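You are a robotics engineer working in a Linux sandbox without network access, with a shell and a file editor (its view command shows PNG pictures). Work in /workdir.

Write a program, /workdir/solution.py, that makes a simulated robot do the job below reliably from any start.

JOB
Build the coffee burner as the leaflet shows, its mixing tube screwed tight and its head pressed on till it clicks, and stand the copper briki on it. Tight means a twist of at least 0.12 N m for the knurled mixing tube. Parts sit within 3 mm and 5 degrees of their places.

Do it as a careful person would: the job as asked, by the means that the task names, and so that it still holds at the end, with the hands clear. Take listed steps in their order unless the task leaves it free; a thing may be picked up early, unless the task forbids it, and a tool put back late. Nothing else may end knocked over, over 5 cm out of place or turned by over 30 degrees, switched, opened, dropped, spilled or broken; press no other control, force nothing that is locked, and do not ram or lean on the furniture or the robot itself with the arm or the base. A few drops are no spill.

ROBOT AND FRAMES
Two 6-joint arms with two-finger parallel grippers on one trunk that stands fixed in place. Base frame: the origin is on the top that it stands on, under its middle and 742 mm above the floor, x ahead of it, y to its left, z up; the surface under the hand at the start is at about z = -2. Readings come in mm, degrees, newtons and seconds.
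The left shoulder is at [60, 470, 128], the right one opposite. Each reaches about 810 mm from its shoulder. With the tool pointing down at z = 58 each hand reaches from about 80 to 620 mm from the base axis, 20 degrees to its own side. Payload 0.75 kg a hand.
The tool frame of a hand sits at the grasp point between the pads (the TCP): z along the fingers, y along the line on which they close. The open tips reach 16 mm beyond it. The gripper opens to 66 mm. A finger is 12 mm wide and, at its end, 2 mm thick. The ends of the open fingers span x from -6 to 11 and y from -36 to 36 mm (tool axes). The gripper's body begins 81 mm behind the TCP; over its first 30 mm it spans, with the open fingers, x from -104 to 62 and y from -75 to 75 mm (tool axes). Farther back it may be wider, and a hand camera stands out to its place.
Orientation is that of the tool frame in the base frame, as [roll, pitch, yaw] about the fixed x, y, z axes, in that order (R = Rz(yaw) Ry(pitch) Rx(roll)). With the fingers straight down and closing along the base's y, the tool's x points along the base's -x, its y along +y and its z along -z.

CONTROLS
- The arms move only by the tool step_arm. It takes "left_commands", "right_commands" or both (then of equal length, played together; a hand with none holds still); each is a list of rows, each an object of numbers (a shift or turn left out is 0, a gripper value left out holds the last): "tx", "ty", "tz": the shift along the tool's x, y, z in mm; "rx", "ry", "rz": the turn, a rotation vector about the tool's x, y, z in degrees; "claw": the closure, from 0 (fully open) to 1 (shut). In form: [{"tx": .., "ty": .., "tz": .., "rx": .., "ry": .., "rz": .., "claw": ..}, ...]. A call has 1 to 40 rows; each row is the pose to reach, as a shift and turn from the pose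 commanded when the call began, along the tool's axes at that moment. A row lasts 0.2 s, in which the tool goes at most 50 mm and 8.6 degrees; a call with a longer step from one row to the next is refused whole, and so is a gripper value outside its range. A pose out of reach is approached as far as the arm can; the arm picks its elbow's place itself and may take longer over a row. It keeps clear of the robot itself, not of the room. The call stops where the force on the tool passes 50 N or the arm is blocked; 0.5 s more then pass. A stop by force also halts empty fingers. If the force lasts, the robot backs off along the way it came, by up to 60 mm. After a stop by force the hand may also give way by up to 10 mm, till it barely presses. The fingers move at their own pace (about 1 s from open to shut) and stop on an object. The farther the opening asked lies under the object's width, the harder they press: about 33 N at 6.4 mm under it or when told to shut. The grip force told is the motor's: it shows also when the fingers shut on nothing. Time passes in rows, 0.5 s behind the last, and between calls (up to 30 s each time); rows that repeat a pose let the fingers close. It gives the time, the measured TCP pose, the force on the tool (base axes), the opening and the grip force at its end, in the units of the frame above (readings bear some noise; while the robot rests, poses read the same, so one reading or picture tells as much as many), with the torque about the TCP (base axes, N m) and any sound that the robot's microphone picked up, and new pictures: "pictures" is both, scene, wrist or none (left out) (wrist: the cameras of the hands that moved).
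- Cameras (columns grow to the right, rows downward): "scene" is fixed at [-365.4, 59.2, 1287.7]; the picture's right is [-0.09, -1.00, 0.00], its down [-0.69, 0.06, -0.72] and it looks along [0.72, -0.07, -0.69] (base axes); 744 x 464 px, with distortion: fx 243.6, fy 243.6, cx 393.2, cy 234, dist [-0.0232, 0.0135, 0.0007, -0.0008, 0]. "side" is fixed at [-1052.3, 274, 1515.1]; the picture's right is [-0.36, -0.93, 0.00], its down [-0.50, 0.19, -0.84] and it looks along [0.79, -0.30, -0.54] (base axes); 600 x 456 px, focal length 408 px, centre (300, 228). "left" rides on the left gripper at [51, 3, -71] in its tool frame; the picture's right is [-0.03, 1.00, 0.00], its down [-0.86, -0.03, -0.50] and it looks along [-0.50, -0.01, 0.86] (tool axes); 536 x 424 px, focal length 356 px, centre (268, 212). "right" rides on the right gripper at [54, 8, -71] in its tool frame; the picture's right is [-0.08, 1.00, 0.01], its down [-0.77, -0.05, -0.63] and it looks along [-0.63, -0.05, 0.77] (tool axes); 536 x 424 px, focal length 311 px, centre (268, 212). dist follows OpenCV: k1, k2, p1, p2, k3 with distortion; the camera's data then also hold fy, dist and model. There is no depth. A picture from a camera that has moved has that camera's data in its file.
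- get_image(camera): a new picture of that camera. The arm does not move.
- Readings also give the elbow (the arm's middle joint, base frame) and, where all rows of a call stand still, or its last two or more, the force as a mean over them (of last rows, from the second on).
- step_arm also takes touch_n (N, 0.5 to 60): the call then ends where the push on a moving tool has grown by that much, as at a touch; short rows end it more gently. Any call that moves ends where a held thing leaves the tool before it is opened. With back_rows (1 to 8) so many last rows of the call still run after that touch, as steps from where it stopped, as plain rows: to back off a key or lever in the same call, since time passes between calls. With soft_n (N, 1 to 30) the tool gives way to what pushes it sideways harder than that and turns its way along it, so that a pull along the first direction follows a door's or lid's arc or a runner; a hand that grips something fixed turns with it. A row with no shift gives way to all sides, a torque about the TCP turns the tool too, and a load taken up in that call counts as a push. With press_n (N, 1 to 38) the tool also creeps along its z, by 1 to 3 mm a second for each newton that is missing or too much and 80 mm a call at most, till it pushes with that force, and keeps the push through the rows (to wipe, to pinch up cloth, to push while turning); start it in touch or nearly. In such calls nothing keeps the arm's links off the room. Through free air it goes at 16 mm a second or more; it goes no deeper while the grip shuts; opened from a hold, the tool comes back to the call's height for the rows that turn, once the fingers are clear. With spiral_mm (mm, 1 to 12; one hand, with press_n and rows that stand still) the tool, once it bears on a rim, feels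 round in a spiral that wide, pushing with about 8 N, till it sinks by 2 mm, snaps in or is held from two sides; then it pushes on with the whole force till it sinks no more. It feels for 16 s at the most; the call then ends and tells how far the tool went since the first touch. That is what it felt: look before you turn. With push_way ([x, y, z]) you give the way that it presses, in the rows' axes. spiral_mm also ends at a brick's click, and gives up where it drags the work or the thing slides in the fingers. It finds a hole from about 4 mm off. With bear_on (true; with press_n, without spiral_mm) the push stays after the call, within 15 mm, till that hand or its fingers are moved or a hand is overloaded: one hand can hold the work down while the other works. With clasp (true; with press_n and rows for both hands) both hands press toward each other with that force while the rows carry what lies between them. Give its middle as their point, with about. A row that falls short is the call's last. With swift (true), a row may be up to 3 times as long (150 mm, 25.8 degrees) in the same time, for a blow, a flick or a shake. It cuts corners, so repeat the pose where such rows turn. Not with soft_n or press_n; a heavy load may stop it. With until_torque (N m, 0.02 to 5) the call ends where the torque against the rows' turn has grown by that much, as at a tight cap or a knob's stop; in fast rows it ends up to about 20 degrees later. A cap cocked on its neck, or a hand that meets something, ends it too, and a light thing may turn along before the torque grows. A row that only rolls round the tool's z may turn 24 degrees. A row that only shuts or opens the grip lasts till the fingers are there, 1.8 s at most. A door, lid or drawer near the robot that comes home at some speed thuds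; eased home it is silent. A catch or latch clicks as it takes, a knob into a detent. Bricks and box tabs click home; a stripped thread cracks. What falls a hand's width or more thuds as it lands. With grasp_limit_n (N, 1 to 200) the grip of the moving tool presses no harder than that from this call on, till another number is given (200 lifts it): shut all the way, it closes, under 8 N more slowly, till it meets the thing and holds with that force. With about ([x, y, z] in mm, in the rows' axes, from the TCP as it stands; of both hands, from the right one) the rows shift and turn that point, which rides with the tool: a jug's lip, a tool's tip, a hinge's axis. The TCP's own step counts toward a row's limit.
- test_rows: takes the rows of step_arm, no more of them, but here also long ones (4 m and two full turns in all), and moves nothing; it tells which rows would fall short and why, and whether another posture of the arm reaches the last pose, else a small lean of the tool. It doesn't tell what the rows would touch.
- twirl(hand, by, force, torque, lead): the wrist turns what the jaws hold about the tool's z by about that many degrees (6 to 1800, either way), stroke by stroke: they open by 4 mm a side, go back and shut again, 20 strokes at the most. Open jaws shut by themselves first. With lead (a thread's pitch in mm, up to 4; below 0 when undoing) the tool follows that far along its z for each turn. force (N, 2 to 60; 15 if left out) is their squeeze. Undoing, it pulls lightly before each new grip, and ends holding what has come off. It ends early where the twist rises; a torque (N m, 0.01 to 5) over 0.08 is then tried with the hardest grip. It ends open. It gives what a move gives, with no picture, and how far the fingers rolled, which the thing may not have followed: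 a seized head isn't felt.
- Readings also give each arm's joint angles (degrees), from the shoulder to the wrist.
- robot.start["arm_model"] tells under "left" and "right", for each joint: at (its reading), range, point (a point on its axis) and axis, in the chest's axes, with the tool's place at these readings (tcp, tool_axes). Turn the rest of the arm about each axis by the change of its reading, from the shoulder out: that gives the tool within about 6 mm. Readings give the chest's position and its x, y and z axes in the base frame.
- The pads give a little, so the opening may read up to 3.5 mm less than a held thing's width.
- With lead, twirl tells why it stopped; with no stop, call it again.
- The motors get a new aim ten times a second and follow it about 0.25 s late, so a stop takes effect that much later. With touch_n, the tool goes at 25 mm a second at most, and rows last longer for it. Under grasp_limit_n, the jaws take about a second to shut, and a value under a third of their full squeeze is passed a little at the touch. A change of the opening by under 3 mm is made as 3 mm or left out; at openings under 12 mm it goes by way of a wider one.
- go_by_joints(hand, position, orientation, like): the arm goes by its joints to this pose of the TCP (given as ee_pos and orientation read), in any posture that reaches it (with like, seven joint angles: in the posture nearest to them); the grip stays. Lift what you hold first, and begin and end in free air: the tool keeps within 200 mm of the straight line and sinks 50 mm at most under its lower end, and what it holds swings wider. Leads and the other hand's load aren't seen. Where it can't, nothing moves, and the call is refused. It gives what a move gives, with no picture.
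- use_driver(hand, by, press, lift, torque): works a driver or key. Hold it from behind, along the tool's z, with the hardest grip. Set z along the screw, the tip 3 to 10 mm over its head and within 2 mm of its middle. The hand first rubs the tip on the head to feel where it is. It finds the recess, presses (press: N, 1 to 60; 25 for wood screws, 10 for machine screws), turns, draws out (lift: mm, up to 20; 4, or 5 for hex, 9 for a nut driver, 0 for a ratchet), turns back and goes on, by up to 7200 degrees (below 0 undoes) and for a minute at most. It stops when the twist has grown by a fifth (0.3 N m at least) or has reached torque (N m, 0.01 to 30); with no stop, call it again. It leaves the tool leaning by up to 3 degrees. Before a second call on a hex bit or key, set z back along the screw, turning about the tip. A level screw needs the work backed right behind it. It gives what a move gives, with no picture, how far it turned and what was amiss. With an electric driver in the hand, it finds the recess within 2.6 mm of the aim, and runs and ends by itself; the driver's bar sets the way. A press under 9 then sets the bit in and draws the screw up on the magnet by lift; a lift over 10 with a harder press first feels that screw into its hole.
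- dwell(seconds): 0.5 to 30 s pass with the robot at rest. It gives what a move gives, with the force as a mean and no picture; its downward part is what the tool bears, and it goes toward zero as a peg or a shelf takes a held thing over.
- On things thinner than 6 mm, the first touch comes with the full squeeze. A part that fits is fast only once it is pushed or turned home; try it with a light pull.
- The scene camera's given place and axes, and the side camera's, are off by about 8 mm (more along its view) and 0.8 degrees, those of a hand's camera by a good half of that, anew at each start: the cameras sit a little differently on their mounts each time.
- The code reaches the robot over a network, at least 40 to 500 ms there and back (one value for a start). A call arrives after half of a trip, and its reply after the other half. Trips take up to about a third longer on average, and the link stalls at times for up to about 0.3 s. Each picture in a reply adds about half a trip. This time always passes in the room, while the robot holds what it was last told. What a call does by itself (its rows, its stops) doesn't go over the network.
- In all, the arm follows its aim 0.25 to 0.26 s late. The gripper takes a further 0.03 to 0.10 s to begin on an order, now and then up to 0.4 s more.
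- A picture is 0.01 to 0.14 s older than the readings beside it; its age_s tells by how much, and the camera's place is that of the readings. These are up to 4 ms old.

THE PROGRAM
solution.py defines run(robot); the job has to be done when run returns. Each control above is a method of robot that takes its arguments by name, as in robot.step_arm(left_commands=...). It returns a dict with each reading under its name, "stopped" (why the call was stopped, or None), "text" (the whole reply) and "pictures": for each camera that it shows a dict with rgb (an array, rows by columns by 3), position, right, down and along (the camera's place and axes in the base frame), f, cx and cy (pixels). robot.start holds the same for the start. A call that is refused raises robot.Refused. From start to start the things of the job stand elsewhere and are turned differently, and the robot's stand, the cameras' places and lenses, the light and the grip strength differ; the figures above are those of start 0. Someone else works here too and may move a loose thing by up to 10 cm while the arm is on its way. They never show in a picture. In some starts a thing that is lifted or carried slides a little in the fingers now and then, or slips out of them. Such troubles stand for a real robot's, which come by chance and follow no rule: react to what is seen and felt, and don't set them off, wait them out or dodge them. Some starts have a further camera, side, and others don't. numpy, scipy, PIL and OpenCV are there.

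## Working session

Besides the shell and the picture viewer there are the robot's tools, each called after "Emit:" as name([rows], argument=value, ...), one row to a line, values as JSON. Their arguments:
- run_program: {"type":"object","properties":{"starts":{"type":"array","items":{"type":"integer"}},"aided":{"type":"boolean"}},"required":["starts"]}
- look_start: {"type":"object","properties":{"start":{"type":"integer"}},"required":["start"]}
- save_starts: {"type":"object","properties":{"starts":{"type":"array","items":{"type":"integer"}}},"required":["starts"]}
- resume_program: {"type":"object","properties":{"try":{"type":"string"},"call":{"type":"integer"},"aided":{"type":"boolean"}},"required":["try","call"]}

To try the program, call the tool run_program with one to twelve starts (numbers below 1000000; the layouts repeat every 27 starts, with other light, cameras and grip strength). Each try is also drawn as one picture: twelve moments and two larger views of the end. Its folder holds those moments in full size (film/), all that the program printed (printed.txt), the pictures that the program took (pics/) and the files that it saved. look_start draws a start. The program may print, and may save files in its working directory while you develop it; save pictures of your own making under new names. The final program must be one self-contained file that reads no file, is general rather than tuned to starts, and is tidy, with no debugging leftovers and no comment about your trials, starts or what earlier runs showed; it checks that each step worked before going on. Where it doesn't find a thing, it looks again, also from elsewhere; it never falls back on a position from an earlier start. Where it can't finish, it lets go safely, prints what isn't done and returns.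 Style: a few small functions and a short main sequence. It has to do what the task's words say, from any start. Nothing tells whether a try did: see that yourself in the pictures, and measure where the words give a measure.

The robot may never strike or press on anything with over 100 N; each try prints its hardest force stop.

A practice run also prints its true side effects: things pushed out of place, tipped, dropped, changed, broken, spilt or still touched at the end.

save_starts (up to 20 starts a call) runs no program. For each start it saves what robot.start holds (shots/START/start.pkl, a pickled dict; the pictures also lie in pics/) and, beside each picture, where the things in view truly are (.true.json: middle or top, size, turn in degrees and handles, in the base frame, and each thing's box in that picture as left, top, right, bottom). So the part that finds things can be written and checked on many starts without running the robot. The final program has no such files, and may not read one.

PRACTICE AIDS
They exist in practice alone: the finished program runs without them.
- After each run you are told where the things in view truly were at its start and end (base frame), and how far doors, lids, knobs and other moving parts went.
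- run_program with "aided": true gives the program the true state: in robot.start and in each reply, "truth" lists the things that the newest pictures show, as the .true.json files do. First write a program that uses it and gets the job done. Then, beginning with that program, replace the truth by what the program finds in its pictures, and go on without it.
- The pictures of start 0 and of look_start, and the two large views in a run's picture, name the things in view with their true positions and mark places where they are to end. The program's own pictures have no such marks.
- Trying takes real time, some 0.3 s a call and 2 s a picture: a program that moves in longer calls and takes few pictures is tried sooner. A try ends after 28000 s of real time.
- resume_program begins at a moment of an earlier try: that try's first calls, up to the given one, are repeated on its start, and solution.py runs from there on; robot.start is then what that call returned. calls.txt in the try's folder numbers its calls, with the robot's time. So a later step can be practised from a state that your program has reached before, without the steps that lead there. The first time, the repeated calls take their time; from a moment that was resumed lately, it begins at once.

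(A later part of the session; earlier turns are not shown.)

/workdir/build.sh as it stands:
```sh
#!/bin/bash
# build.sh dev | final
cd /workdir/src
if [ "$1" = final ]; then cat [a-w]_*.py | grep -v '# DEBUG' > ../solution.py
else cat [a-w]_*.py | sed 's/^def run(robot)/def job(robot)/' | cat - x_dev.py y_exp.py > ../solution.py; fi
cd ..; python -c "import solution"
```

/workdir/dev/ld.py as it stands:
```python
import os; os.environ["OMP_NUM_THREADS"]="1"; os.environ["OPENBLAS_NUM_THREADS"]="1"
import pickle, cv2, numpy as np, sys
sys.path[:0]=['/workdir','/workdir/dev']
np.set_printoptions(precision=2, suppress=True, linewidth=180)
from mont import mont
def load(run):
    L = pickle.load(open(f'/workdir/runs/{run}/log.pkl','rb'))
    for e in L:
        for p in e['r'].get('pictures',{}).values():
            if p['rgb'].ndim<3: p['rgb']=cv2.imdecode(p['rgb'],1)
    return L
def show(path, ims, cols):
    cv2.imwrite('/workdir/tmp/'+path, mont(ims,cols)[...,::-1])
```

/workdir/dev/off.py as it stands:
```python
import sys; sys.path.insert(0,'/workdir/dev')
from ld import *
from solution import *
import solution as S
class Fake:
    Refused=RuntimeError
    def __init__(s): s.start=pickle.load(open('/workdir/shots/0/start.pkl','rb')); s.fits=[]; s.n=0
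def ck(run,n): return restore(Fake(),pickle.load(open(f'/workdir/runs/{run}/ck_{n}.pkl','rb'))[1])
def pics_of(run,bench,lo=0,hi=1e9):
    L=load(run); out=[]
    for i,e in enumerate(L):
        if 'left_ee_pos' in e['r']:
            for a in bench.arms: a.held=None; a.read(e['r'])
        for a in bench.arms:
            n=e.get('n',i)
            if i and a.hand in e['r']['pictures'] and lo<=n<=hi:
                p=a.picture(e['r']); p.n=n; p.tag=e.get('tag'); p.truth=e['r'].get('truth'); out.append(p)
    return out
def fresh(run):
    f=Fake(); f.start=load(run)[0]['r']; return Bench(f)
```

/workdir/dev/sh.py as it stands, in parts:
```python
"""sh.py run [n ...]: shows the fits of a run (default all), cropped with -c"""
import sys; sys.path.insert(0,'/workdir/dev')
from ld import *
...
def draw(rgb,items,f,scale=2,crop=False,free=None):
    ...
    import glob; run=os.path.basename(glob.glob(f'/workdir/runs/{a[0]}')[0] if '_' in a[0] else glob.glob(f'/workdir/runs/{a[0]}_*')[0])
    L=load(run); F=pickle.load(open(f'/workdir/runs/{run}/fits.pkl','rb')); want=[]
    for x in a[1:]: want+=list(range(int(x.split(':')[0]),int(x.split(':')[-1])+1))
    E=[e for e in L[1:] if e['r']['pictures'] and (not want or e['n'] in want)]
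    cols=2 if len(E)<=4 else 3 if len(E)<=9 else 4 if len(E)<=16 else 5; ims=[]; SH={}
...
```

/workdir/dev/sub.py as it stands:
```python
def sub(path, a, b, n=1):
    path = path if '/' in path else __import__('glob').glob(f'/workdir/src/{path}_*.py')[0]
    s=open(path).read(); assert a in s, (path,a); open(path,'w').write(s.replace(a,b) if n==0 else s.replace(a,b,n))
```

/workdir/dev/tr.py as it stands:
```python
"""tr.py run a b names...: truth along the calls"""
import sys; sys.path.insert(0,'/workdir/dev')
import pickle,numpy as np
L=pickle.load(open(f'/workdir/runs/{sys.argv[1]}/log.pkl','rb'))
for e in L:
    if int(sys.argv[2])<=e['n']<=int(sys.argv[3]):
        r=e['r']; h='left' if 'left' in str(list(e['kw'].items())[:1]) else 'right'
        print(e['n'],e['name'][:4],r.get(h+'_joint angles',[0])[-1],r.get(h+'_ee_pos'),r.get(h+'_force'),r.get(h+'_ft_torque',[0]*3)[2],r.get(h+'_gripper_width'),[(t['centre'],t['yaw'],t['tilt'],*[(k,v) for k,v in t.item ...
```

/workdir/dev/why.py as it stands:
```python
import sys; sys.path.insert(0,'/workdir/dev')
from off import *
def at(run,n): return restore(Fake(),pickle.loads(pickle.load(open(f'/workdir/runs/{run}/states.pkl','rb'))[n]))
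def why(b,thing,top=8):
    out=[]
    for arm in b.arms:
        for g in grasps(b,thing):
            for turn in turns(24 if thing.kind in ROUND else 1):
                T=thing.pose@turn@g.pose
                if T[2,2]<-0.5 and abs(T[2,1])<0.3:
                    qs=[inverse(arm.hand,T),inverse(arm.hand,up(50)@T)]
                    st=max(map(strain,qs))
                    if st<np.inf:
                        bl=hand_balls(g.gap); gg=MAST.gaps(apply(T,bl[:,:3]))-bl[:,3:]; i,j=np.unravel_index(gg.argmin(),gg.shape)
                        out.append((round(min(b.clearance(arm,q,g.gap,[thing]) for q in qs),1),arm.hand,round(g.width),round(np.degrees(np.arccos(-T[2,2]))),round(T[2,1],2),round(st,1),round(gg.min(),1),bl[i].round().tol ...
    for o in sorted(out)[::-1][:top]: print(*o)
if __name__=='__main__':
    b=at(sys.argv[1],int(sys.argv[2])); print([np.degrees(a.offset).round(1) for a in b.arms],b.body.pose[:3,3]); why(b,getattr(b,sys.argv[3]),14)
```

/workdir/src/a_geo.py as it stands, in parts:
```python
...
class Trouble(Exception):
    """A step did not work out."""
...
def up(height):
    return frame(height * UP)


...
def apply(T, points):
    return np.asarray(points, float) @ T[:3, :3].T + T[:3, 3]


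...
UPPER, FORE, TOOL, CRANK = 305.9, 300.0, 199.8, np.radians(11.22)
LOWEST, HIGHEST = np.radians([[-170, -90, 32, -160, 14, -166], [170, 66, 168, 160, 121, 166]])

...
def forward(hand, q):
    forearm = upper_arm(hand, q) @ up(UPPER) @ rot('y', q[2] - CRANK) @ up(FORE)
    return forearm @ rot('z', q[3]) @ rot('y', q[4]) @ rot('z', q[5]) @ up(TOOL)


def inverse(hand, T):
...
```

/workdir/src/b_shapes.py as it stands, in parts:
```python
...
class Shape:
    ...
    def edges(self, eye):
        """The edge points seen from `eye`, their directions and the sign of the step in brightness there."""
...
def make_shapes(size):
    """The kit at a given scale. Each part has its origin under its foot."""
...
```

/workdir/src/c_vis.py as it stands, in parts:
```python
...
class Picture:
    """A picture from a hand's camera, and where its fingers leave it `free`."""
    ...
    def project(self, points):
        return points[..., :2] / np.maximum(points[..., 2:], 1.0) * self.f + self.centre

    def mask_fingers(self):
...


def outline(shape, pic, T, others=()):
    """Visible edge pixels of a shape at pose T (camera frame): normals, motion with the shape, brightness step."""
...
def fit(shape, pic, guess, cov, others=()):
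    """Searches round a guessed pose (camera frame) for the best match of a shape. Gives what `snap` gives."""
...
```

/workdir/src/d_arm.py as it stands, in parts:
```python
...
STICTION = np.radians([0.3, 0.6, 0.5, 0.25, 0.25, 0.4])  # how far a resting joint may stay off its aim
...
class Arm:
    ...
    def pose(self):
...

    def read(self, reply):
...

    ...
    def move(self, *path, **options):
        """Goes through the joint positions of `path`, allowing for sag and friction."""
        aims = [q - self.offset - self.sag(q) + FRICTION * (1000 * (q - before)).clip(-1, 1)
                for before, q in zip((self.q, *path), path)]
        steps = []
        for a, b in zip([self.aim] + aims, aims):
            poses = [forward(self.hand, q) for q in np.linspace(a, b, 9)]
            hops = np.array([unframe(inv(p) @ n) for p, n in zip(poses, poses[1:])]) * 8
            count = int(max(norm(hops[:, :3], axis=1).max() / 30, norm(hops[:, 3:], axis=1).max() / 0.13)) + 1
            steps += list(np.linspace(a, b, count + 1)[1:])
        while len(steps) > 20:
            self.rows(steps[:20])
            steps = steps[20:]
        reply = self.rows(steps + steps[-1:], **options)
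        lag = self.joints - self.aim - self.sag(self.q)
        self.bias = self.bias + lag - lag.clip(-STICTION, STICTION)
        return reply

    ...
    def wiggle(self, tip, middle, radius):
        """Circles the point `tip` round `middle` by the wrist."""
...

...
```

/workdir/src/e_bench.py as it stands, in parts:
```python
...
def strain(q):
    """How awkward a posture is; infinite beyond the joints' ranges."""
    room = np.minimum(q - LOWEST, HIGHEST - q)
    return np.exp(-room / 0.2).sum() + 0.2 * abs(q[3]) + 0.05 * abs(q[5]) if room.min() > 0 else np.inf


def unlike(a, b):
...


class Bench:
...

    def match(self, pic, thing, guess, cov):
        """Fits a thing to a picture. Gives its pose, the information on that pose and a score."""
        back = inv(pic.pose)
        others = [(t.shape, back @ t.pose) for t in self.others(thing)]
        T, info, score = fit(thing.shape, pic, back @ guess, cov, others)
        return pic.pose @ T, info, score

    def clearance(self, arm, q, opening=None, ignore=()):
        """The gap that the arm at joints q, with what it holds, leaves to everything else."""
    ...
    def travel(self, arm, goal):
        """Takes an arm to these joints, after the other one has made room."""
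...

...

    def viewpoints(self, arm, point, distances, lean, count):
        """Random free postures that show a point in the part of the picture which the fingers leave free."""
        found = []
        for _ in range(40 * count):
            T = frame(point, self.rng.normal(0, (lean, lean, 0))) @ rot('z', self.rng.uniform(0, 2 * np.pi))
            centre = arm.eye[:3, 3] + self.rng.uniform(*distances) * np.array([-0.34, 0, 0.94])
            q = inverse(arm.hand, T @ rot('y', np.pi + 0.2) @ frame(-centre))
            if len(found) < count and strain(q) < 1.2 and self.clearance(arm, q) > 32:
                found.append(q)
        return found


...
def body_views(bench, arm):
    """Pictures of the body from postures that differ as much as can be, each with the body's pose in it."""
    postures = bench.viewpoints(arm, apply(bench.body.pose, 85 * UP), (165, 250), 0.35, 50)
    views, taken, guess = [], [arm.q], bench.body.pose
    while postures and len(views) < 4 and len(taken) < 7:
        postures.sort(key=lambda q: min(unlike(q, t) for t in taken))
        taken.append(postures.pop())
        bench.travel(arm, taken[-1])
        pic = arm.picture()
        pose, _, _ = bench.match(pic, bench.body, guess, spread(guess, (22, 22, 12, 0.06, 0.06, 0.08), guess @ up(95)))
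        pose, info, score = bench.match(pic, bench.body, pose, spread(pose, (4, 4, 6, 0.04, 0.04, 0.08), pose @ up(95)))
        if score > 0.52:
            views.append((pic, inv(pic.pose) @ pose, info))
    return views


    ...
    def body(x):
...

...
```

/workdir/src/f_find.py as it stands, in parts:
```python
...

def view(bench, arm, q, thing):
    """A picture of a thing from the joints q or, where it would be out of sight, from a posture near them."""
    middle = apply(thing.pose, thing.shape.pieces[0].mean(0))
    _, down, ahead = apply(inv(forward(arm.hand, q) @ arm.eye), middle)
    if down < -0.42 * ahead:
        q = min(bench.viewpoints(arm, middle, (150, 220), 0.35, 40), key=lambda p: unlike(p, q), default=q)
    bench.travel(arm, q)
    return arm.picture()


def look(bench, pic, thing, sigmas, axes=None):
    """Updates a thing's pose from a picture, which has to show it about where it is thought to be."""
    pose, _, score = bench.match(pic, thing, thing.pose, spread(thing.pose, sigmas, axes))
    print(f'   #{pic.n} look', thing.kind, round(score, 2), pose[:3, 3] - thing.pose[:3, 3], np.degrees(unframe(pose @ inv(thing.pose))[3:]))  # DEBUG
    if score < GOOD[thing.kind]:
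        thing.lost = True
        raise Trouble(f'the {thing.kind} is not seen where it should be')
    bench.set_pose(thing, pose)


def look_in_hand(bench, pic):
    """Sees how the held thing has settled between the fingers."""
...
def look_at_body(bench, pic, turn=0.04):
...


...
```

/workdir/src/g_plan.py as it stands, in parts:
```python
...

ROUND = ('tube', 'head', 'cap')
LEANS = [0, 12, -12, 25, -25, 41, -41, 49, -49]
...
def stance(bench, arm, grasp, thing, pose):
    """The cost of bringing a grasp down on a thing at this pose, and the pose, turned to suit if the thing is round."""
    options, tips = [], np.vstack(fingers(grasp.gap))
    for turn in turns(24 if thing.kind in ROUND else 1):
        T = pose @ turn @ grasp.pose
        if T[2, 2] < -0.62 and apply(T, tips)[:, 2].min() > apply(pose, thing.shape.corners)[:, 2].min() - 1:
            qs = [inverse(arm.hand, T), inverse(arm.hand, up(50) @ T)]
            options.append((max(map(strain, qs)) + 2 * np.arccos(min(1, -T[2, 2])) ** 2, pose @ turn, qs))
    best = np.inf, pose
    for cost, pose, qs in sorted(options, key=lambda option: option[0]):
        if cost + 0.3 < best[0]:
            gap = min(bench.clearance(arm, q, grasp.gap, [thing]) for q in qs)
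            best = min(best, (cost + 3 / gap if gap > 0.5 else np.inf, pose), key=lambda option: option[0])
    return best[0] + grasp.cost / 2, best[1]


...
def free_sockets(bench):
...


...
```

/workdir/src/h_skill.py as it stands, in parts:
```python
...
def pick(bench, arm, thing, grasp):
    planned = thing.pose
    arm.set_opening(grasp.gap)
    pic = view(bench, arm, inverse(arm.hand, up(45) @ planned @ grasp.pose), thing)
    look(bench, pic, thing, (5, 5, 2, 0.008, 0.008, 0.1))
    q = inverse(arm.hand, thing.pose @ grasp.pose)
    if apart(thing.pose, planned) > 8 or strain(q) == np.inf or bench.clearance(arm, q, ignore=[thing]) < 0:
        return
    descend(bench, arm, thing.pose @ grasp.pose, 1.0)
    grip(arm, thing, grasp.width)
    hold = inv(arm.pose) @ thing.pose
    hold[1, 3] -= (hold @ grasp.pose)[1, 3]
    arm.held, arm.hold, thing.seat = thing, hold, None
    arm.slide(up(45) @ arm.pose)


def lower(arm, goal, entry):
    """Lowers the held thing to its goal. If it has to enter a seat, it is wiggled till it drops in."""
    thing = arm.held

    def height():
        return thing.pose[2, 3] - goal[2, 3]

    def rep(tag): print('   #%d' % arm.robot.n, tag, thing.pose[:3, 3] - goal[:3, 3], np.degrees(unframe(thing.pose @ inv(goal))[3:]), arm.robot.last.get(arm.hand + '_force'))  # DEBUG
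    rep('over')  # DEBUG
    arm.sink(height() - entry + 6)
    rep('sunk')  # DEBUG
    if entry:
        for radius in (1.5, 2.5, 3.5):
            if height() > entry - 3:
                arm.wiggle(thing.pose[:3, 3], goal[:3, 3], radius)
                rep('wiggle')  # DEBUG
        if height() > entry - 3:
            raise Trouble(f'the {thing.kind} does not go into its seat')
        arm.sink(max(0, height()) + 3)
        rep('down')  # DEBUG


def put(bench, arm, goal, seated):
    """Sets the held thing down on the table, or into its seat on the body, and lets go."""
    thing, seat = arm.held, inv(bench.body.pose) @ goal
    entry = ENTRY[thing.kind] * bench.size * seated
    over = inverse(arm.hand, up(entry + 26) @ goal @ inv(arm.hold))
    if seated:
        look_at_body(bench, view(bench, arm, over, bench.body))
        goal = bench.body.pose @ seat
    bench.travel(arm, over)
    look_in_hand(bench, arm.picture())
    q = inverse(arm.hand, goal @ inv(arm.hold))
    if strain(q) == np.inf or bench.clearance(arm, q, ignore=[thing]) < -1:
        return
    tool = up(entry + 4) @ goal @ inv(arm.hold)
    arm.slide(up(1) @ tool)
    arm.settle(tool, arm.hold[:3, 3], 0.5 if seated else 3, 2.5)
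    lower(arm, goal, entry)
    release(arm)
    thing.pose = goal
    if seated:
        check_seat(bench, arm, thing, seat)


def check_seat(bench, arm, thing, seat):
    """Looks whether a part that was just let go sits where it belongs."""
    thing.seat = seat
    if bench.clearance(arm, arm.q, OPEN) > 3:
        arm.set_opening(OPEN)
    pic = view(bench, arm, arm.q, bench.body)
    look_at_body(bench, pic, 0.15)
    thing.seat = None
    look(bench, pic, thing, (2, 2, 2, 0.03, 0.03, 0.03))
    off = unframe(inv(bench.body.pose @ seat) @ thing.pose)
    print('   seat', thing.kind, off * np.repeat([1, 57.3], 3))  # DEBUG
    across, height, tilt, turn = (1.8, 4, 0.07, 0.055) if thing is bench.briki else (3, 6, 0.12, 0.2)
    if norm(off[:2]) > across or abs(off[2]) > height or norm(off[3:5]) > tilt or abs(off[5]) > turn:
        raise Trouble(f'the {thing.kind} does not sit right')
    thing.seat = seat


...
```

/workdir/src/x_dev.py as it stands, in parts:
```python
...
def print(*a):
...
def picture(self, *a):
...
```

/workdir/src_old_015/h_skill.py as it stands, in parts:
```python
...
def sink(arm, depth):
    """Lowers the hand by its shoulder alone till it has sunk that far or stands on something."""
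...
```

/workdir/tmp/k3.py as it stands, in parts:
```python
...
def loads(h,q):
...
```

```bash
cd /workdir && for r in 024_start9 024_start6 024_start44 024_start45; do echo == $r; grep -B13 -A3 -m1 Mishap runs/$r/out.txt | cut -c1-140; done; python dev/tr.py 024_start9 0 100 body | awk '{print $1,$2,$(NF-4),$(NF-3),$(NF-1)}' | grep '(' | awk '{k=$3 $4; if(k!=p)print; p=k}'
```

```text
== 024_start9
cal [[4.9, -1.2, -3.0, -2.1, 3.9, 2.1, 0.6, -0.6, 0.0], [-2.8, 5.1, -11.6, 5.5, 5.8, -9.8, 1.7, -1.7, -0.1]] 0.848 [221.6  64.9  55.5] [147.
cal [[3.3, -2.1, -1.8, -1.9, 2.7, 2.3, 0.2, -0.7, 0.0], [-2.0, 3.1, -8.5, 4.2, 4.1, -6.7, 1.2, -3.5, -0.0]] 0.906 [207.3  61.1  41.3] [181.5
cal [[1.0, -0.2, -0.0, -1.8, 0.0, 1.4, 0.2, 0.0, 0.0], [-1.0, -0.3, 0.4, 2.2, -0.8, -3.2, -0.0, 0.0, -0.0]] 1.004 [186.4  50.5  -7.1] [1.  0
== #90 tube cost inf left lean 0 w 22.1 to [186.41  50.5   88.12]
Mishap: no grasp brings the tube to its seat
   !! #90 ['taken'] [66.0, 66.0]
   truth {'knurled mixing tube[88.0, 26.0, 4.0]': (-73.0, 90)}
== #125 tube cost inf left lean 0 w 22.1 to [186.41  50.5   88.12]
== 024_start6
   #526 sunk [-0.48 -0.41 18.06] [-1.04  0.11 -0.07] [-0.5, -7.6, -0.4]
   #527 wiggle [ 0.06  0.18 17.78] [-1.05  0.02 -0.12] [-0.3, -6.7, -0.4]
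   #528 wiggle [ 0.26 -0.58 18.  ] [-1.07  0.02 -0.21] [0.2, 1.2, 0.6]
   #529 wiggle [ 2.58  0.66 14.86] [-1.    0.12 -0.62] [0.0, 4.3, 2.0]
   #530 down [2.65 0.49 4.12] [-1.93  0.18 -0.61] [-0.3, -1.1, 3.8]
   #536 look body 0.74 [-0.14 -0.19 -0.1 ] [ 0.   -0.    0.27]
   #536 look rest 0.53 [ 0.03  0.28 -0.19] [-1.87 -1.22  0.11]
   seat rest [-0.19 -0.2  -0.19  2.23 -0.14  0.11]
== #536 briki cost 1.2 left lean 25 w 48.4 to [144.61 101.05 143.92]
   #542 look briki 0.82 [-0.93  2.14  0.23] [ 0.19 -0.01 -0.09]
   #553 down [ 0.21 -0.45  0.17  0.13 -0.01 -0.13]
   #554 grip 47.0 -1.4
   #557 look body 0.0 [0. 0. 0.] [-0.  0. -0.]
Mishap: the body is not seen where it should be
   !! #557 ['taken'] [47.0, 65.9]
   truth {'burner body[144.0, 99.0, 49.0]': (37.0, 0)}
== #576 briki cost 3.5 left lean 25 w 47.0 to [144.    99.   143.98]
== 024_start44
cal [[0.2, 0.0, -0.2, -0.4, 0.1, -2.3, 0.0, 0.1, -0.0], [1.1, 0.2, -0.5, -1.7, -1.6, 0.1, -0.1, -0.0, 0.0]] 1.019 [224.1  36.3  -9.5] [1.4 1
== #93 tube cost 5.3 left lean 49 w 22.4 to [224.05  36.3   87.13]
   #96 look tube 0.41 [ 0.35  7.25 -1.03] [ 0.2  -0.02 -0.5 ]
Mishap: the tube is not seen where it should be
   !! #96 ['taken'] [36.0, 65.9]
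   truth {'knurled mixing tube[121.0, 228.0, 2.0]': (89.0, 90)}
== #133 tube cost 7.0 left lean 90 w 22.4 to [129.62 200.     1.73]
== 024_start45
   #568 look rest 0.66 [ 0.03 -0.06 -0.64] [-1.91 -0.57 -0.23]
   seat rest [ 0.02 -0.07 -0.64 -1.99 -0.15 -0.23]
== #568 rest cost 2.6 right lean 12 w 43.1 to [189.6   41.23  87.81]
   #572 look rest 0.87 [-1.31 -0.73 -0.88] [-0.27 -0.15  0.27]
   #585 down [ 0.66  0.5  -0.36  0.05  0.4  -0.07]
   #586 grip 42.2 -0.9
   #589 look body 0.82 [-0.35  0.06 -0.21] [0.04 0.01 0.04]
   #591 in hand rest 0.84 [0.14 1.19 0.49] [ 1.02 -0.17 -0.18]
   #595 over [ 0.15  0.12 28.69] [ 0.3  -0.01 -0.68] [2.6, 7.6, 1.4]
   #596 sunk [-0.29 -0.23 22.39] [-0.44  0.22 -0.64] [-2.6, -5.4, -1.8]
   #597 wiggle [ 0.12  1.15 20.53] [-0.52  0.24 -0.64] [-0.3, 0.7, 2.0]
   #598 wiggle [ 0.21 -0.07 19.75] [-0.79  0.21 -0.63] [1.9, 4.9, 2.4]
   #599 wiggle [-1.64 -2.61 21.62] [-1.3   0.57 -0.49] [-3.4, -8.1, -3.9]
Mishap: the rest does not go into its seat
   !! #599 ["right joints allow a turn about the tool's z of: [200.0, -140.0]"] [66.0, 42.2]
== #601 rest cost 12.6 right lean 11 w 42.2 to [189.29  41.19  87.6 ]
   #603 look body 0.77 [-0.13  0.21 -0.08] [ 0.   -0.01  0.12]
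0 star [([254.0, 60.0, 29.0,
43 step [([183.0, 51.0, 32.0,
```

```bash
cd /workdir && cat > dev/ms.py <<'E'
"""ms.py run:n[,n..] ... [-c]: montage of fits across runs"""
import sys; sys.path.insert(0,'/workdir/dev')
from sh import *
import glob
a=[x for x in sys.argv[1:] if x[0]!='-']; crop='-c' in sys.argv; raw='-r' in sys.argv
N=sum(len(x.split(':')[1].split(',')) for x in a); cols=2 if N in(1,2,4) else 3 if N<=9 else 4 if N<=16 else 6; ims=[]; W=1200
for x in a:
    run,ns=x.split(':'); run=run.replace('_','_start') if 'start' not in run else run
    L=pickle.load(open(f'/workdir/runs/{run}/log.pkl','rb')); F=pickle.load(open(f'/workdir/runs/{run}/fits.pkl','rb')); SH={}
    for n in map(int,ns.split(',')):
        e=[e for e in L if e['n']==n and e['r']['pictures']][0]; p=list(e['r']['pictures'].values())[0]; it=[]; txt=''; rgb=cv2.imdecode(p['rgb'],1); free=None
        for f in F:
            if f['n']==n and not raw:
                if f['size'] not in SH: SH[f['size']]=dict(S.make_shapes(f['size']),mast=S.MAST,leaflet=S.LEAFLET)
                sh=SH[f['size']]; b=S.inv(f['cam']); it.append((sh[f['kind']],b@f['pose'],[(sh[k],b@T) for k,T in f['others']])); txt+=' %s %.2f'%(f['kind'],f['score'])
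                class P: pass
                q=P(); q.opening=f['opening']; q.arm=P(); q.arm.eye=f['eye']; q.f=p['f']; q.centre=np.array([267.5,211.5]); q.project=lambda x:S.Picture.project(q,x); q.free=np.ones(rgb.shape[:2],np.uint8); S.Picture.mask_fingers(q); free=q.free
        im=draw(rgb,it,p['f'],crop=crop,free=free); k=W/cols/max(im.shape[:2]); im=cv2.resize(im,None,fx=k,fy=k,interpolation=cv2.INTER_AREA)
        cv2.putText(im,'%s#%d'%(run.split('start')[1],n)+txt,(3,14),0,.5,(0,255,0),1); ims.append(im)
show('a.png',ims,min(cols,len(ims)))
E
grep -E "look|hand|cost|Mis" runs/024_start44/out.txt | cut -c1-110 | head -24; tail -12 runs/024_start45/out.txt | head -4 | cut -c1-120; grep -A8 "#603" runs/024_start45/out.txt | cut -c1-120
```

```text
== #93 tube cost 5.3 left lean 49 w 22.4 to [224.05  36.3   87.13]
   #96 look tube 0.41 [ 0.35  7.25 -1.03] [ 0.2  -0.02 -0.5 ]
Mishap: the tube is not seen where it should be
== #133 tube cost 7.0 left lean 90 w 22.4 to [129.62 200.     1.73]
   #137 look tube 0.34 [1.17 0.54 0.71] [-0.05  0.   -0.18]
Mishap: the tube is not seen where it should be
== #173 tube cost 7.3 left lean 90 w 22.4 to [239.81 267.65   1.73]
   #177 look tube 0.56 [1.62 8.58 0.74] [-0.01 -0.    0.19]
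== #177 tube cost 7.3 left lean 90 w 22.4 to [239.81 267.65   1.73]
   #180 look tube 0.53 [ 0.07  0.14 -0.24] [-0.03 -0.    0.14]
   #189 in hand tube 0.46 [ 0.03 -0.19 -0.08] [-0.15 -0.11  0.25]
== #194 tube cost 3.5 left lean 49 w 22.4 to [224.05  36.3   87.13]
   #197 look tube 0.47 [-2.03  2.8  -0.09] [-0.12 -0.07 -0.26]
   #206 look body 0.8 [ 0.02 -0.27 -0.06] [ 0.04 -0.11  0.08]
   #208 in hand tube 0.5 [0.49 0.56 0.27] [0.14 0.63 0.16]
   #234 look body 0.71 [ 0.28 -0.    0.31] [ 0.06 -0.02 -0.06]
   #234 look tube 0.42 [-2.51 -2.06  5.45] [-0.11 -0.57 -0.  ]
Mishap: the tube is not seen where it should be
== #270 tube cost inf left lean 0 w 22.4 to [224.12  35.87  87.38]
Mishap: no grasp brings the tube to its seat
== #304 tube cost inf left lean 0 w 22.4 to [224.12  35.87  87.38]
Mishap: no grasp brings the tube to its seat
== #338 tube cost inf left lean 0 w 22.4 to [224.12  35.87  87.38]
Mishap: no grasp brings the tube to its seat
  File "solution.py", line 1089, in persist
    find_lost(bench)
    ~~~~~~~~~^^^^^^^
  File "solution.py", line 739, in find_lost
   #603 look body 0.77 [-0.13  0.21 -0.08] [ 0.   -0.01  0.12]
   #605 in hand rest 0.84 [-0.32  1.65  0.03] [ 1.43  0.26 -0.13]
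   #613 over [ 0.25 -0.15 25.05] [-0.13 -0.12  0.25] [2.1, 7.4, 2.6]
   #614 sunk [-0.18 -0.94 21.94] [-0.47 -0.01  0.24] [-2.3, -7.7, 0.4]
   #615 wiggle [ 0.5   0.78 18.8 ] [-0.53 -0.    0.23] [-1.2, -3.5, -0.1]
   #616 down [0.08 0.73 3.68] [-1.95  0.55  0.22] [-0.8, -1.8, 3.0]
   #622 look body 0.79 [-0.07 -0.06 -0.1 ] [ 0.05 -0.01 -0.  ]
   #622 look rest 0.82 [-0.78  0.99  1.59] [-1.75  0.39  0.07]
   seat rest [ 0.54 -1.14  1.59  1.62 -0.76  0.07]
```

```bash
cd /workdir && python dev/ms.py 024_44:96,137,197,208,234 024_6:557; grep -A22 "seat rest \[ 0.54" runs/024_start45/out.txt | cut -c1-120 | head -12;  grep -A7 "#208" runs/024_start44/out.txt | cut -c1-120; python dev/tr.py 024_start44 222 234 tube | cut -c1-200
```

```text
   seat rest [ 0.54 -1.14  1.59  1.62 -0.76  0.07]
== #622 rest cost 3.4 left lean 0 w 43.1 to [249.58   2.66  87.2 ]
   #628 look rest 0.68 [ 0.63 -0.03  0.67] [ 0.01  0.16 -0.12]
   #637 down [-0.03 -0.32  0.18  0.14 -0.31 -0.05]
   #638 grip 42.2 -0.9
   #641 look body 0.82 [ 0.15 -0.33  0.13] [-0.02  0.06 -0.24]
   #643 in hand rest 0.88 [1.46 0.94 2.96] [ 1.32 -3.4   0.54]
== #643 rest cost inf left lean 3 w 42.2 to [249.62   2.31  87.34]
Mishap: no grasp brings the rest to its seat
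   !! #643 ['taken'] [42.2, 66.0]
   truth {'pot rest[233.0, 86.0, 125.0]': (102.0, 0), 'pot rest[276.0, 60.0, 125.0]': (12.0, 2), 'pot rest[219.0, 467.0,
Traceback ^^^
   #208 in hand tube 0.5 [0.49 0.56 0.27] [0.14 0.63 0.16]
   #225 over [-0.18 -1.71 12.07] [ 0.65 -0.99 -0.15] [-1.1, -7.0, 24.9]
   #226 sunk [ 0.5  -0.79  5.42] [ 1.4  -0.72 -0.23] [-3.6, 0.5, 29.2]
   #227 wiggle [ 1.13 -0.48  2.78] [ 1.68 -0.89 -0.46] [-0.9, -4.6, 27.1]
   #228 down [ 1.29 -0.16  0.55] [ 1.93 -0.78 -0.47] [-2.4, -3.3, 28.2]
   #234 look body 0.71 [ 0.28 -0.    0.31] [ 0.06 -0.02 -0.06]
   #234 look tube 0.42 [-2.51 -2.06  5.45] [-0.11 -0.57 -0.  ]
Mishap: the tube is not seen where it should be
222 step -114.9 [223.8, 35.8, 124.4] [1.5, -7.2, 28.4] -0.08 21.0 [([222.0, 34.0, 116.0], 20.0, 180)]
223 step -114.1 [224.0, 35.8, 124.3] [-3.2, -3.2, 24.1] -0.01 21.0 [([222.0, 34.0, 116.0], 20.0, 180)]
224 step -114.0 [224.0, 35.8, 124.3] [-1.7, -6.3, 23.4] 0.0 21.0 [([222.0, 34.0, 116.0], 20.0, 180)]
225 step -114.0 [223.8, 36.0, 124.3] [-1.1, -7.0, 24.9] 0.08 21.0 [([222.0, 34.0, 116.0], 20.0, 180)]
226 step -114.0 [224.8, 36.7, 117.6] [-3.6, 0.5, 29.2] 0.15 21.1 [([222.0, 34.0, 116.0], 20.0, 180)]
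227 step -114.1 [225.1, 37.0, 114.8] [-0.9, -4.6, 27.1] 0.01 21.0 [([222.0, 34.0, 116.0], 20.0, 180)]
228 step -114.1 [225.2, 37.3, 112.7] [-2.4, -3.3, 28.2] 0.03 21.1 [([222.0, 35.0, 116.0], 20.0, 180)]
229 step -114.1 [225.2, 37.3, 112.5] [-1.3, 1.2, 2.0] 0.06 21.0 [([222.0, 35.0, 116.0], 20.0, 180)]
230 step -114.1 [225.4, 37.5, 111.7] [0.0, 1.8, -1.4] -0.04 35.0 [([222.0, 35.0, 116.0], 20.0, 180)]
231 step -109.5 [226.3, 37.6, 148.4] [0.2, -0.2, -2.5] 0.01 35.0 [([222.0, 35.0, 116.0], 20.0, 180)]
232 step -109.5 [226.7, 36.9, 149.5] [1.5, -2.2, -1.9] 0.01 65.9 [([222.0, 35.0, 116.0], 20.0, 180)]
233 step -138.8 [264.7, 43.5, 175.8] [-4.0, 7.2, -1.4] 0.03 65.9 [([222.0, 35.0, 116.0], 20.0, 180)]
234 get_ 0 None None 0 None [([222.0, 35.0, 116.0], 20.0, 180)]
```

View /workdir/tmp/a.png

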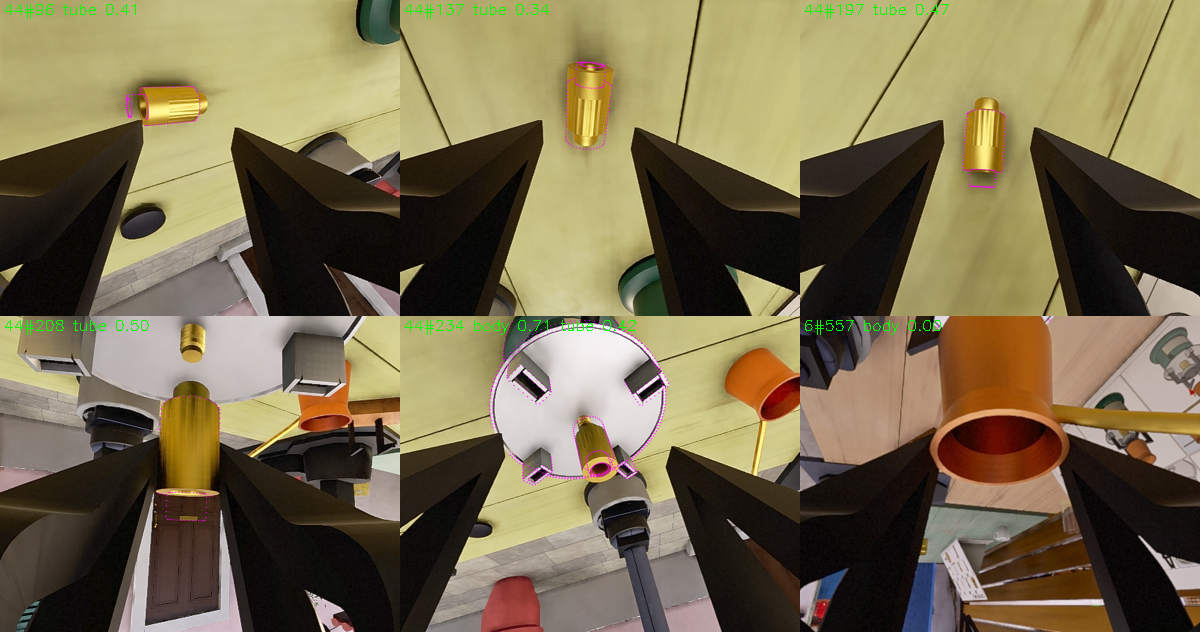

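```bash
cd /workdir && python - <<'E'
import sys,glob,json; sys.path.insert(0,'/workdir/dev')
from why import *
s=pickle.load(open('shots/0/start.pkl','rb'))
m=s['arm_model']['left']; print([j['range'] for j in (m['joints'] if 'joints' in m else m.values()) if isinstance(j,dict) and 'range' in j])
from collections import Counter
c=Counter()
for k in range(40):
    tr={}
    for p in glob.glob(f'shots/{k}/pics/*.true.json'):
        for t in json.load(open(p))['things']: tr[t['name']]=t
    for n,t in tr.items(): c[n,t['tilt']]+=1
print(c)
for run in ('024_start45','024_start6','023_start8','023_start1'):
    st=pickle.load(open(f'runs/{run}/states.pkl','rb'))
    B=np.array([[a['bias'] for a in pickle.loads(v)['arms']] for v in st.values()]).reshape(-1,6)
    print(run,np.degrees(np.percentile(np.abs(B),95,0)),np.degrees(np.abs(B).max(0)))
b=at('024_start45',642); a=b.arms[0]; print(np.degrees(a.q),np.degrees(a.offset))
E
```

```text
[]
Counter({('burner body', 0): 40, ('flame cap', 0): 40, ('copper briki', 0): 40, ('knurled mixing tube', 90): 40, ('burner head', 0): 40, ('pot rest rack', 0): 40, ('pot rest', 0): 39, ('leaflet', 0): 32, ('ouzo glass', 0): 27, ('cappuccino cup', 0): 17, ('wine jug', 0): 11})
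024_start45 [0.37 0.55 0.62 0.11 0.29 0.26] [0.47 0.94 0.96 1.55 0.83 1.36]
024_start6 [0.31 0.48 0.44 0.23 0.26 0.21] [0.7  1.01 0.78 0.44 0.43 0.82]
023_start8 [0.17 0.54 0.29 0.15 0.17 0.77] [0.67 0.7  0.94 0.86 0.62 1.51]
023_start1 [0.24 0.43 0.48 0.2  0.15 0.35] [0.48 0.93 0.79 0.52 0.49 0.88]
[-67.43  27.79  53.7    0.26  98.22 -80.25] [-1.05  0.29 -0.01  2.45  0.02 -1.25]
```

Emit:
save_starts(starts=[100,101,102,103,104,105,106,107,108,109,110,111,112,113,114,115,116,117,118,119])

```text
shots/100: start.pkl, pics/000_scene.true.json, pics/000_right.true.json, pics/000_left.true.json, pics/000_side.true.json
shots/101: start.pkl, pics/000_scene.true.json, pics/000_right.true.json, pics/000_left.true.json, pics/000_side.true.json
shots/102: start.pkl, pics/000_scene.true.json, pics/000_right.true.json, pics/000_left.true.json, pics/000_side.true.json
shots/103: start.pkl, pics/000_scene.true.json, pics/000_right.true.json, pics/000_left.true.json, pics/000_side.true.json
shots/104: start.pkl, pics/000_scene.true.json, pics/000_right.true.json, pics/000_left.true.json, pics/000_side.true.json
shots/105: start.pkl, pics/000_scene.true.json, pics/000_right.true.json, pics/000_left.true.json, pics/000_side.true.json
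shots/106: start.pkl, pics/000_scene.true.json, pics/000_right.true.json, pics/000_left.true.json, pics/000_side.true.json
shots/107: start.pkl, pics/000_scene.true.json, pics/000_right.true.json, pics/000_left.true.json, pics/000_side.true.json
shots/108: start.pkl, pics/000_scene.true.json, pics/000_right.true.json, pics/000_left.true.json, pics/000_side.true.json
shots/109: start.pkl, pics/000_scene.true.json, pics/000_right.true.json, pics/000_left.true.json, pics/000_side.true.json
shots/110: start.pkl, pics/000_scene.true.json, pics/000_right.true.json, pics/000_left.true.json, pics/000_side.true.json
shots/111: start.pkl, pics/000_scene.true.json, pics/000_right.true.json, pics/000_left.true.json, pics/000_side.true.json
shots/112: start.pkl, pics/000_scene.true.json, pics/000_right.true.json, pics/000_left.true.json, pics/000_side.true.json
shots/113: start.pkl, pics/000_scene.true.json, pics/000_right.true.json, pics/000_left.true.json, pics/000_side.true.json
shots/114: start.pkl, pics/000_scene.true.json, pics/000_right.true.json, pics/000_left.true.json, pics/000_side.true.json
shots/115: start.pkl, pics/000_scene.true.json, pics/000_right.true.json, pics/000_left.true.json, pics/000_side.true.json
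shots/116: start.pkl, pics/000_scene.true.json, pics/000_right.true.json, pics/000_left.true.json, pics/000_side.true.json
shots/117: start.pkl, pics/000_scene.true.json, pics/000_right.true.json, pics/000_left.true.json, pics/000_side.true.json
shots/118: start.pkl, pics/000_scene.true.json, pics/000_right.true.json, pics/000_left.true.json, pics/000_side.true.json
shots/119: start.pkl, pics/000_scene.true.json, pics/000_right.true.json, pics/000_left.true.json, pics/000_side.true.json
```

```bash
cd /workdir && python - <<'E'
import sys,glob,json; sys.path.insert(0,'/workdir/dev')
from why import *
s=pickle.load(open('shots/0/start.pkl','rb'))
m=s['arm_model']['left']; print(m.keys(), m.get('range'))
from collections import Counter
c=Counter()
def T(k):
    tr={}
    for p in glob.glob(f'shots/{k}/pics/*.true.json'):
        for t in json.load(open(p))['things']: tr[t['name']]=t
    return tr
for k in range(100,120):
    tr=T(k); t0=T(k%27)
    for n,t in tr.items(): c[n,t['tilt']]+=1
    print(k,[ (int(norm(np.subtract(tr[n]['centre'],t0[n]['centre'])[:2])),int(tr[n]['yaw']-t0[n]['yaw'])) for n in ('burner body','knurled mixing tube','burner head','flame cap','copper briki','pot rest rack')]) if k<106 else 0
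print(c)
b=at('024_start45',643); a=b.arms[0]; print(np.degrees(a.q),np.degrees(a.offset))
th=a.held
for seat in free_sockets(b):
    T_=b.body.pose@seat@inv(a.hold); q=inverse('left',T_); print(np.degrees(q),np.degrees(inverse('left',up(50)@T_)),strain(q),b.clearance(a,q,a.gap,[th]),b.clearance(a,q,a.opening,[th]))
E
```

```text
dict_keys(['at', 'range', 'point', 'axis', 'slides', 'tcp', 'tool_axes']) [[-175.0, 175.0], [-104.0, 70.0], [0.0, 0.0], [2.0, 178.0], [-175.0, 175.0], [-105.0, 126.0], [-175.0, 175.0]]
100 [(0, 0), (0, 0), (0, 0), (0, 0), (0, 0), (0, 0)]
101 [(0, 0), (0, 0), (0, 0), (0, 0), (0, 0), (0, 0)]
102 [(0, 0), (0, 0), (0, 0), (0, 0), (0, 0), (0, 0)]
103 [(0, 0), (0, 0), (0, 0), (1, 0), (0, 0), (0, 0)]
104 [(0, 0), (0, 0), (0, 0), (0, 0), (0, 0), (0, 0)]
105 [(0, 0), (0, 0), (0, 0), (0, 0), (0, 0), (0, 0)]
Counter({('burner body', 0): 20, ('flame cap', 0): 20, ('pot rest', 0): 20, ('copper briki', 0): 20, ('burner head', 0): 20, ('knurled mixing tube', 90): 19, ('pot rest rack', 0): 19, ('leaflet', 0): 16, ('cappuccino cup', 0): 10, ('ouzo glass', 0): 10, ('wine jug', 0): 3, ('water glass', 0): 1})
[-67.43  27.79  53.7    0.26  98.22 -80.25] [-1.05  0.29 -0.01  2.45  0.02 -1.25]
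[-71.29  22.38  72.22  -0.33  88.89   6.72] [-71.29  22.42  62.6   -0.34  98.47   6.66] 0.12001371355561923 -1.3485983444437437 -1.2850537552348413
[-65.55  27.75  63.63  -3.29  88.87 -77.5 ] [-65.55  28.57  52.69  -3.33  98.97 -78.08] 0.23904098459159107 -1.3485983444436869 -1.285053755234813
```

```bash
cd /workdir && python - <<'E'
import sys; sys.path.insert(0,'dev')
from sub import sub
sub('a',"[[-170, -90, 32, -160, 14, -166], [170, 66, 168, 160, 121, 166]]","[[-170, -90, 25, -165, 12, -168], [170, 67, 170, 165, 122, 168]]")
sub('e',"""    return np.exp(-room / 0.2).sum() + 0.2 * abs(q[3]) + 0.05 * abs(q[5]) if room.min() > 0 else np.inf
""","""    if room.min() < 0:
        return np.inf
    return (np.exp(-5 * room) + 8 * np.exp(-room * (40, 40, 15, 40, 40, 30))).sum() + 0.2 * abs(q[3]) + 0.05 * abs(q[5])
""")
sub('d',"self.bias = self.bias + lag - lag.clip(-STICTION, STICTION)","self.bias = (self.bias + lag - lag.clip(-STICTION, STICTION)).clip(-0.021, 0.021)")
sub('e',"def viewpoints(self, arm, point, distances, lean, count):","def viewpoints(self, arm, point, distances, stray=0.0):")
sub('e',"range(40 * count)","range(2000)")
sub('e',"(lean, lean, 0)","(0.35, 0.35, 0)")
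sub('e',"np.array([-0.34, 0, 0.94])","self.rng.normal((-0.34, 0, 0.94), (0, stray, 0))")
sub('e',"len(found) < count","len(found) < 50")
sub('e',"(165, 250), 0.35, 50)","(165, 250))")
sub('e','''        back = inv(pic.pose)
        others = [(t.shape, back @ t.pose) for t in self.others(thing)]
        T, info, score = fit(thing.shape, pic, back @ guess, cov, others)
''','''        T, info, score = fit(thing.shape, pic, inv(pic.pose) @ guess, cov, self.scene(pic.arm, pic.pose, thing))
''')
sub('e','''    def match(self''','''    def scene(self, arm, camera, but):
        """The shapes of all things but one, with their poses in the frame of the arm's camera."""
        return [(t.shape, inv(arm.eye) @ arm.hold if t is arm.held else inv(camera) @ t.pose) for t in self.others(but)]

    def match(self''')
s=open('src/f_find.py').read()
a=s.index("def view("); b=s.index("def look(bench")
s=s[:a]+'''def view(bench, pic, thing):
    """The picture itself if enough of the thing should be in it, else a better one from a posture nearby."""
    arm = pic.arm

    def sight(q):
        camera = forward(arm.hand, q) @ arm.eye
        T = inv(camera) @ thing.pose
        seen = outline(thing.shape, pic, T, bench.scene(arm, camera, thing))[0]
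        return len(seen) / len(thing.shape.edges(inv(T)[:3, 3])[0]) * (2.5 if thing is bench.body else 1)

    if sight(arm.q) > 0.6:
        return pic
    postures = [arm.q] + bench.viewpoints(arm, apply(thing.pose, thing.shape.pieces[0].mean(0)), (150, 220), 0.25)
    bench.travel(arm, max(postures, key=lambda q: min(sight(q), 1) - 0.15 * unlike(q, arm.q)))
    return arm.picture()


'''+s[b:]
open('src/f_find.py','w').write(s)
sub('h',"""    pic = view(bench, arm, inverse(arm.hand, up(45) @ planned @ grasp.pose), thing)
    look(bench, pic, thing,""","""    bench.travel(arm, inverse(arm.hand, up(45) @ planned @ grasp.pose))
    look(bench, view(bench, arm.picture(), thing), thing,""")
sub('h',"""    over = inverse(arm.hand, up(entry + 26) @ goal @ inv(arm.hold))
    if seated:
        look_at_body(bench, view(bench, arm, over, bench.body))
        goal = bench.body.pose @ seat
    bench.travel(arm, over)
    look_in_hand(bench, arm.picture())
    q = inverse(arm.hand, goal @ inv(arm.hold))
    if strain(q) == np.inf or bench.clearance(arm, q, ignore=[thing]) < -1:
        return
    tool = up(entry + 4) @ goal @ inv(arm.hold)
""","""    bench.travel(arm, inverse(arm.hand, up(entry + 26) @ goal @ inv(arm.hold)))
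    pic = arm.picture()
    look_in_hand(bench, pic)
    if seated:
        look_at_body(bench, view(bench, pic, bench.body))
        goal = bench.body.pose @ seat
    q = inverse(arm.hand, goal @ inv(arm.hold))
    if strain(q) == np.inf or bench.clearance(arm, q, ignore=[thing]) < BRUSH:
        return
    tool = up(entry + 4) @ goal @ inv(arm.hold)
    bench.travel(arm, inverse(arm.hand, up(20) @ tool))
""")
sub('h',"view(bench, arm, arm.q, bench.body)","view(bench, arm.picture(), bench.body)")
s=open('src/h_skill.py').read()
a=s.index("    arm.sink(height() - entry + 6)"); b=s.index("def put(")
s=s[:a]+'''    for radius in (0, 1.5, 2.5, 3.5, 2.0):
        if radius:
            arm.wiggle(thing.pose[:3, 3], goal[:3, 3], radius)
        arm.sink(max(0, height() - entry) + 7)
        rep(f'sunk {radius}')  # DEBUG
        if not entry:
            return
        if height() < entry - 3.3:
            arm.sink(max(0, height()) + 3)
            rep('down')  # DEBUG
            return
    raise Trouble(f'the {thing.kind} does not go into its seat')


'''+s[b:]
open('src/h_skill.py','w').write(s)
sub('g',"""            best = min(best, (cost + 3 / gap if gap > 0.5 else np.inf, pose), key=lambda option: option[0])
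""","""            if gap > (BRUSH if arm.held else 0.5):
                best = min(best, (cost + (3 / gap if gap > 1 else 5 - 2 * gap), pose), key=lambda option: option[0])
""")
sub('g',"ROUND = (","BRUSH = -5  # how far a hand that has to put something down may be in the way of its neighbours\nROUND = (")
E
./build.sh
python - <<'E'
import sys; sys.path.insert(0,'/workdir/dev')
from off import *
b=fresh('024_start44'); P=pics_of('024_start44',b,0,40)
show('a.png',[cv2.resize(p.rgb,None,fx=.6,fy=.6,interpolation=cv2.INTER_AREA) for p in P[:16]],4)
E
```

```text
(no output)
```

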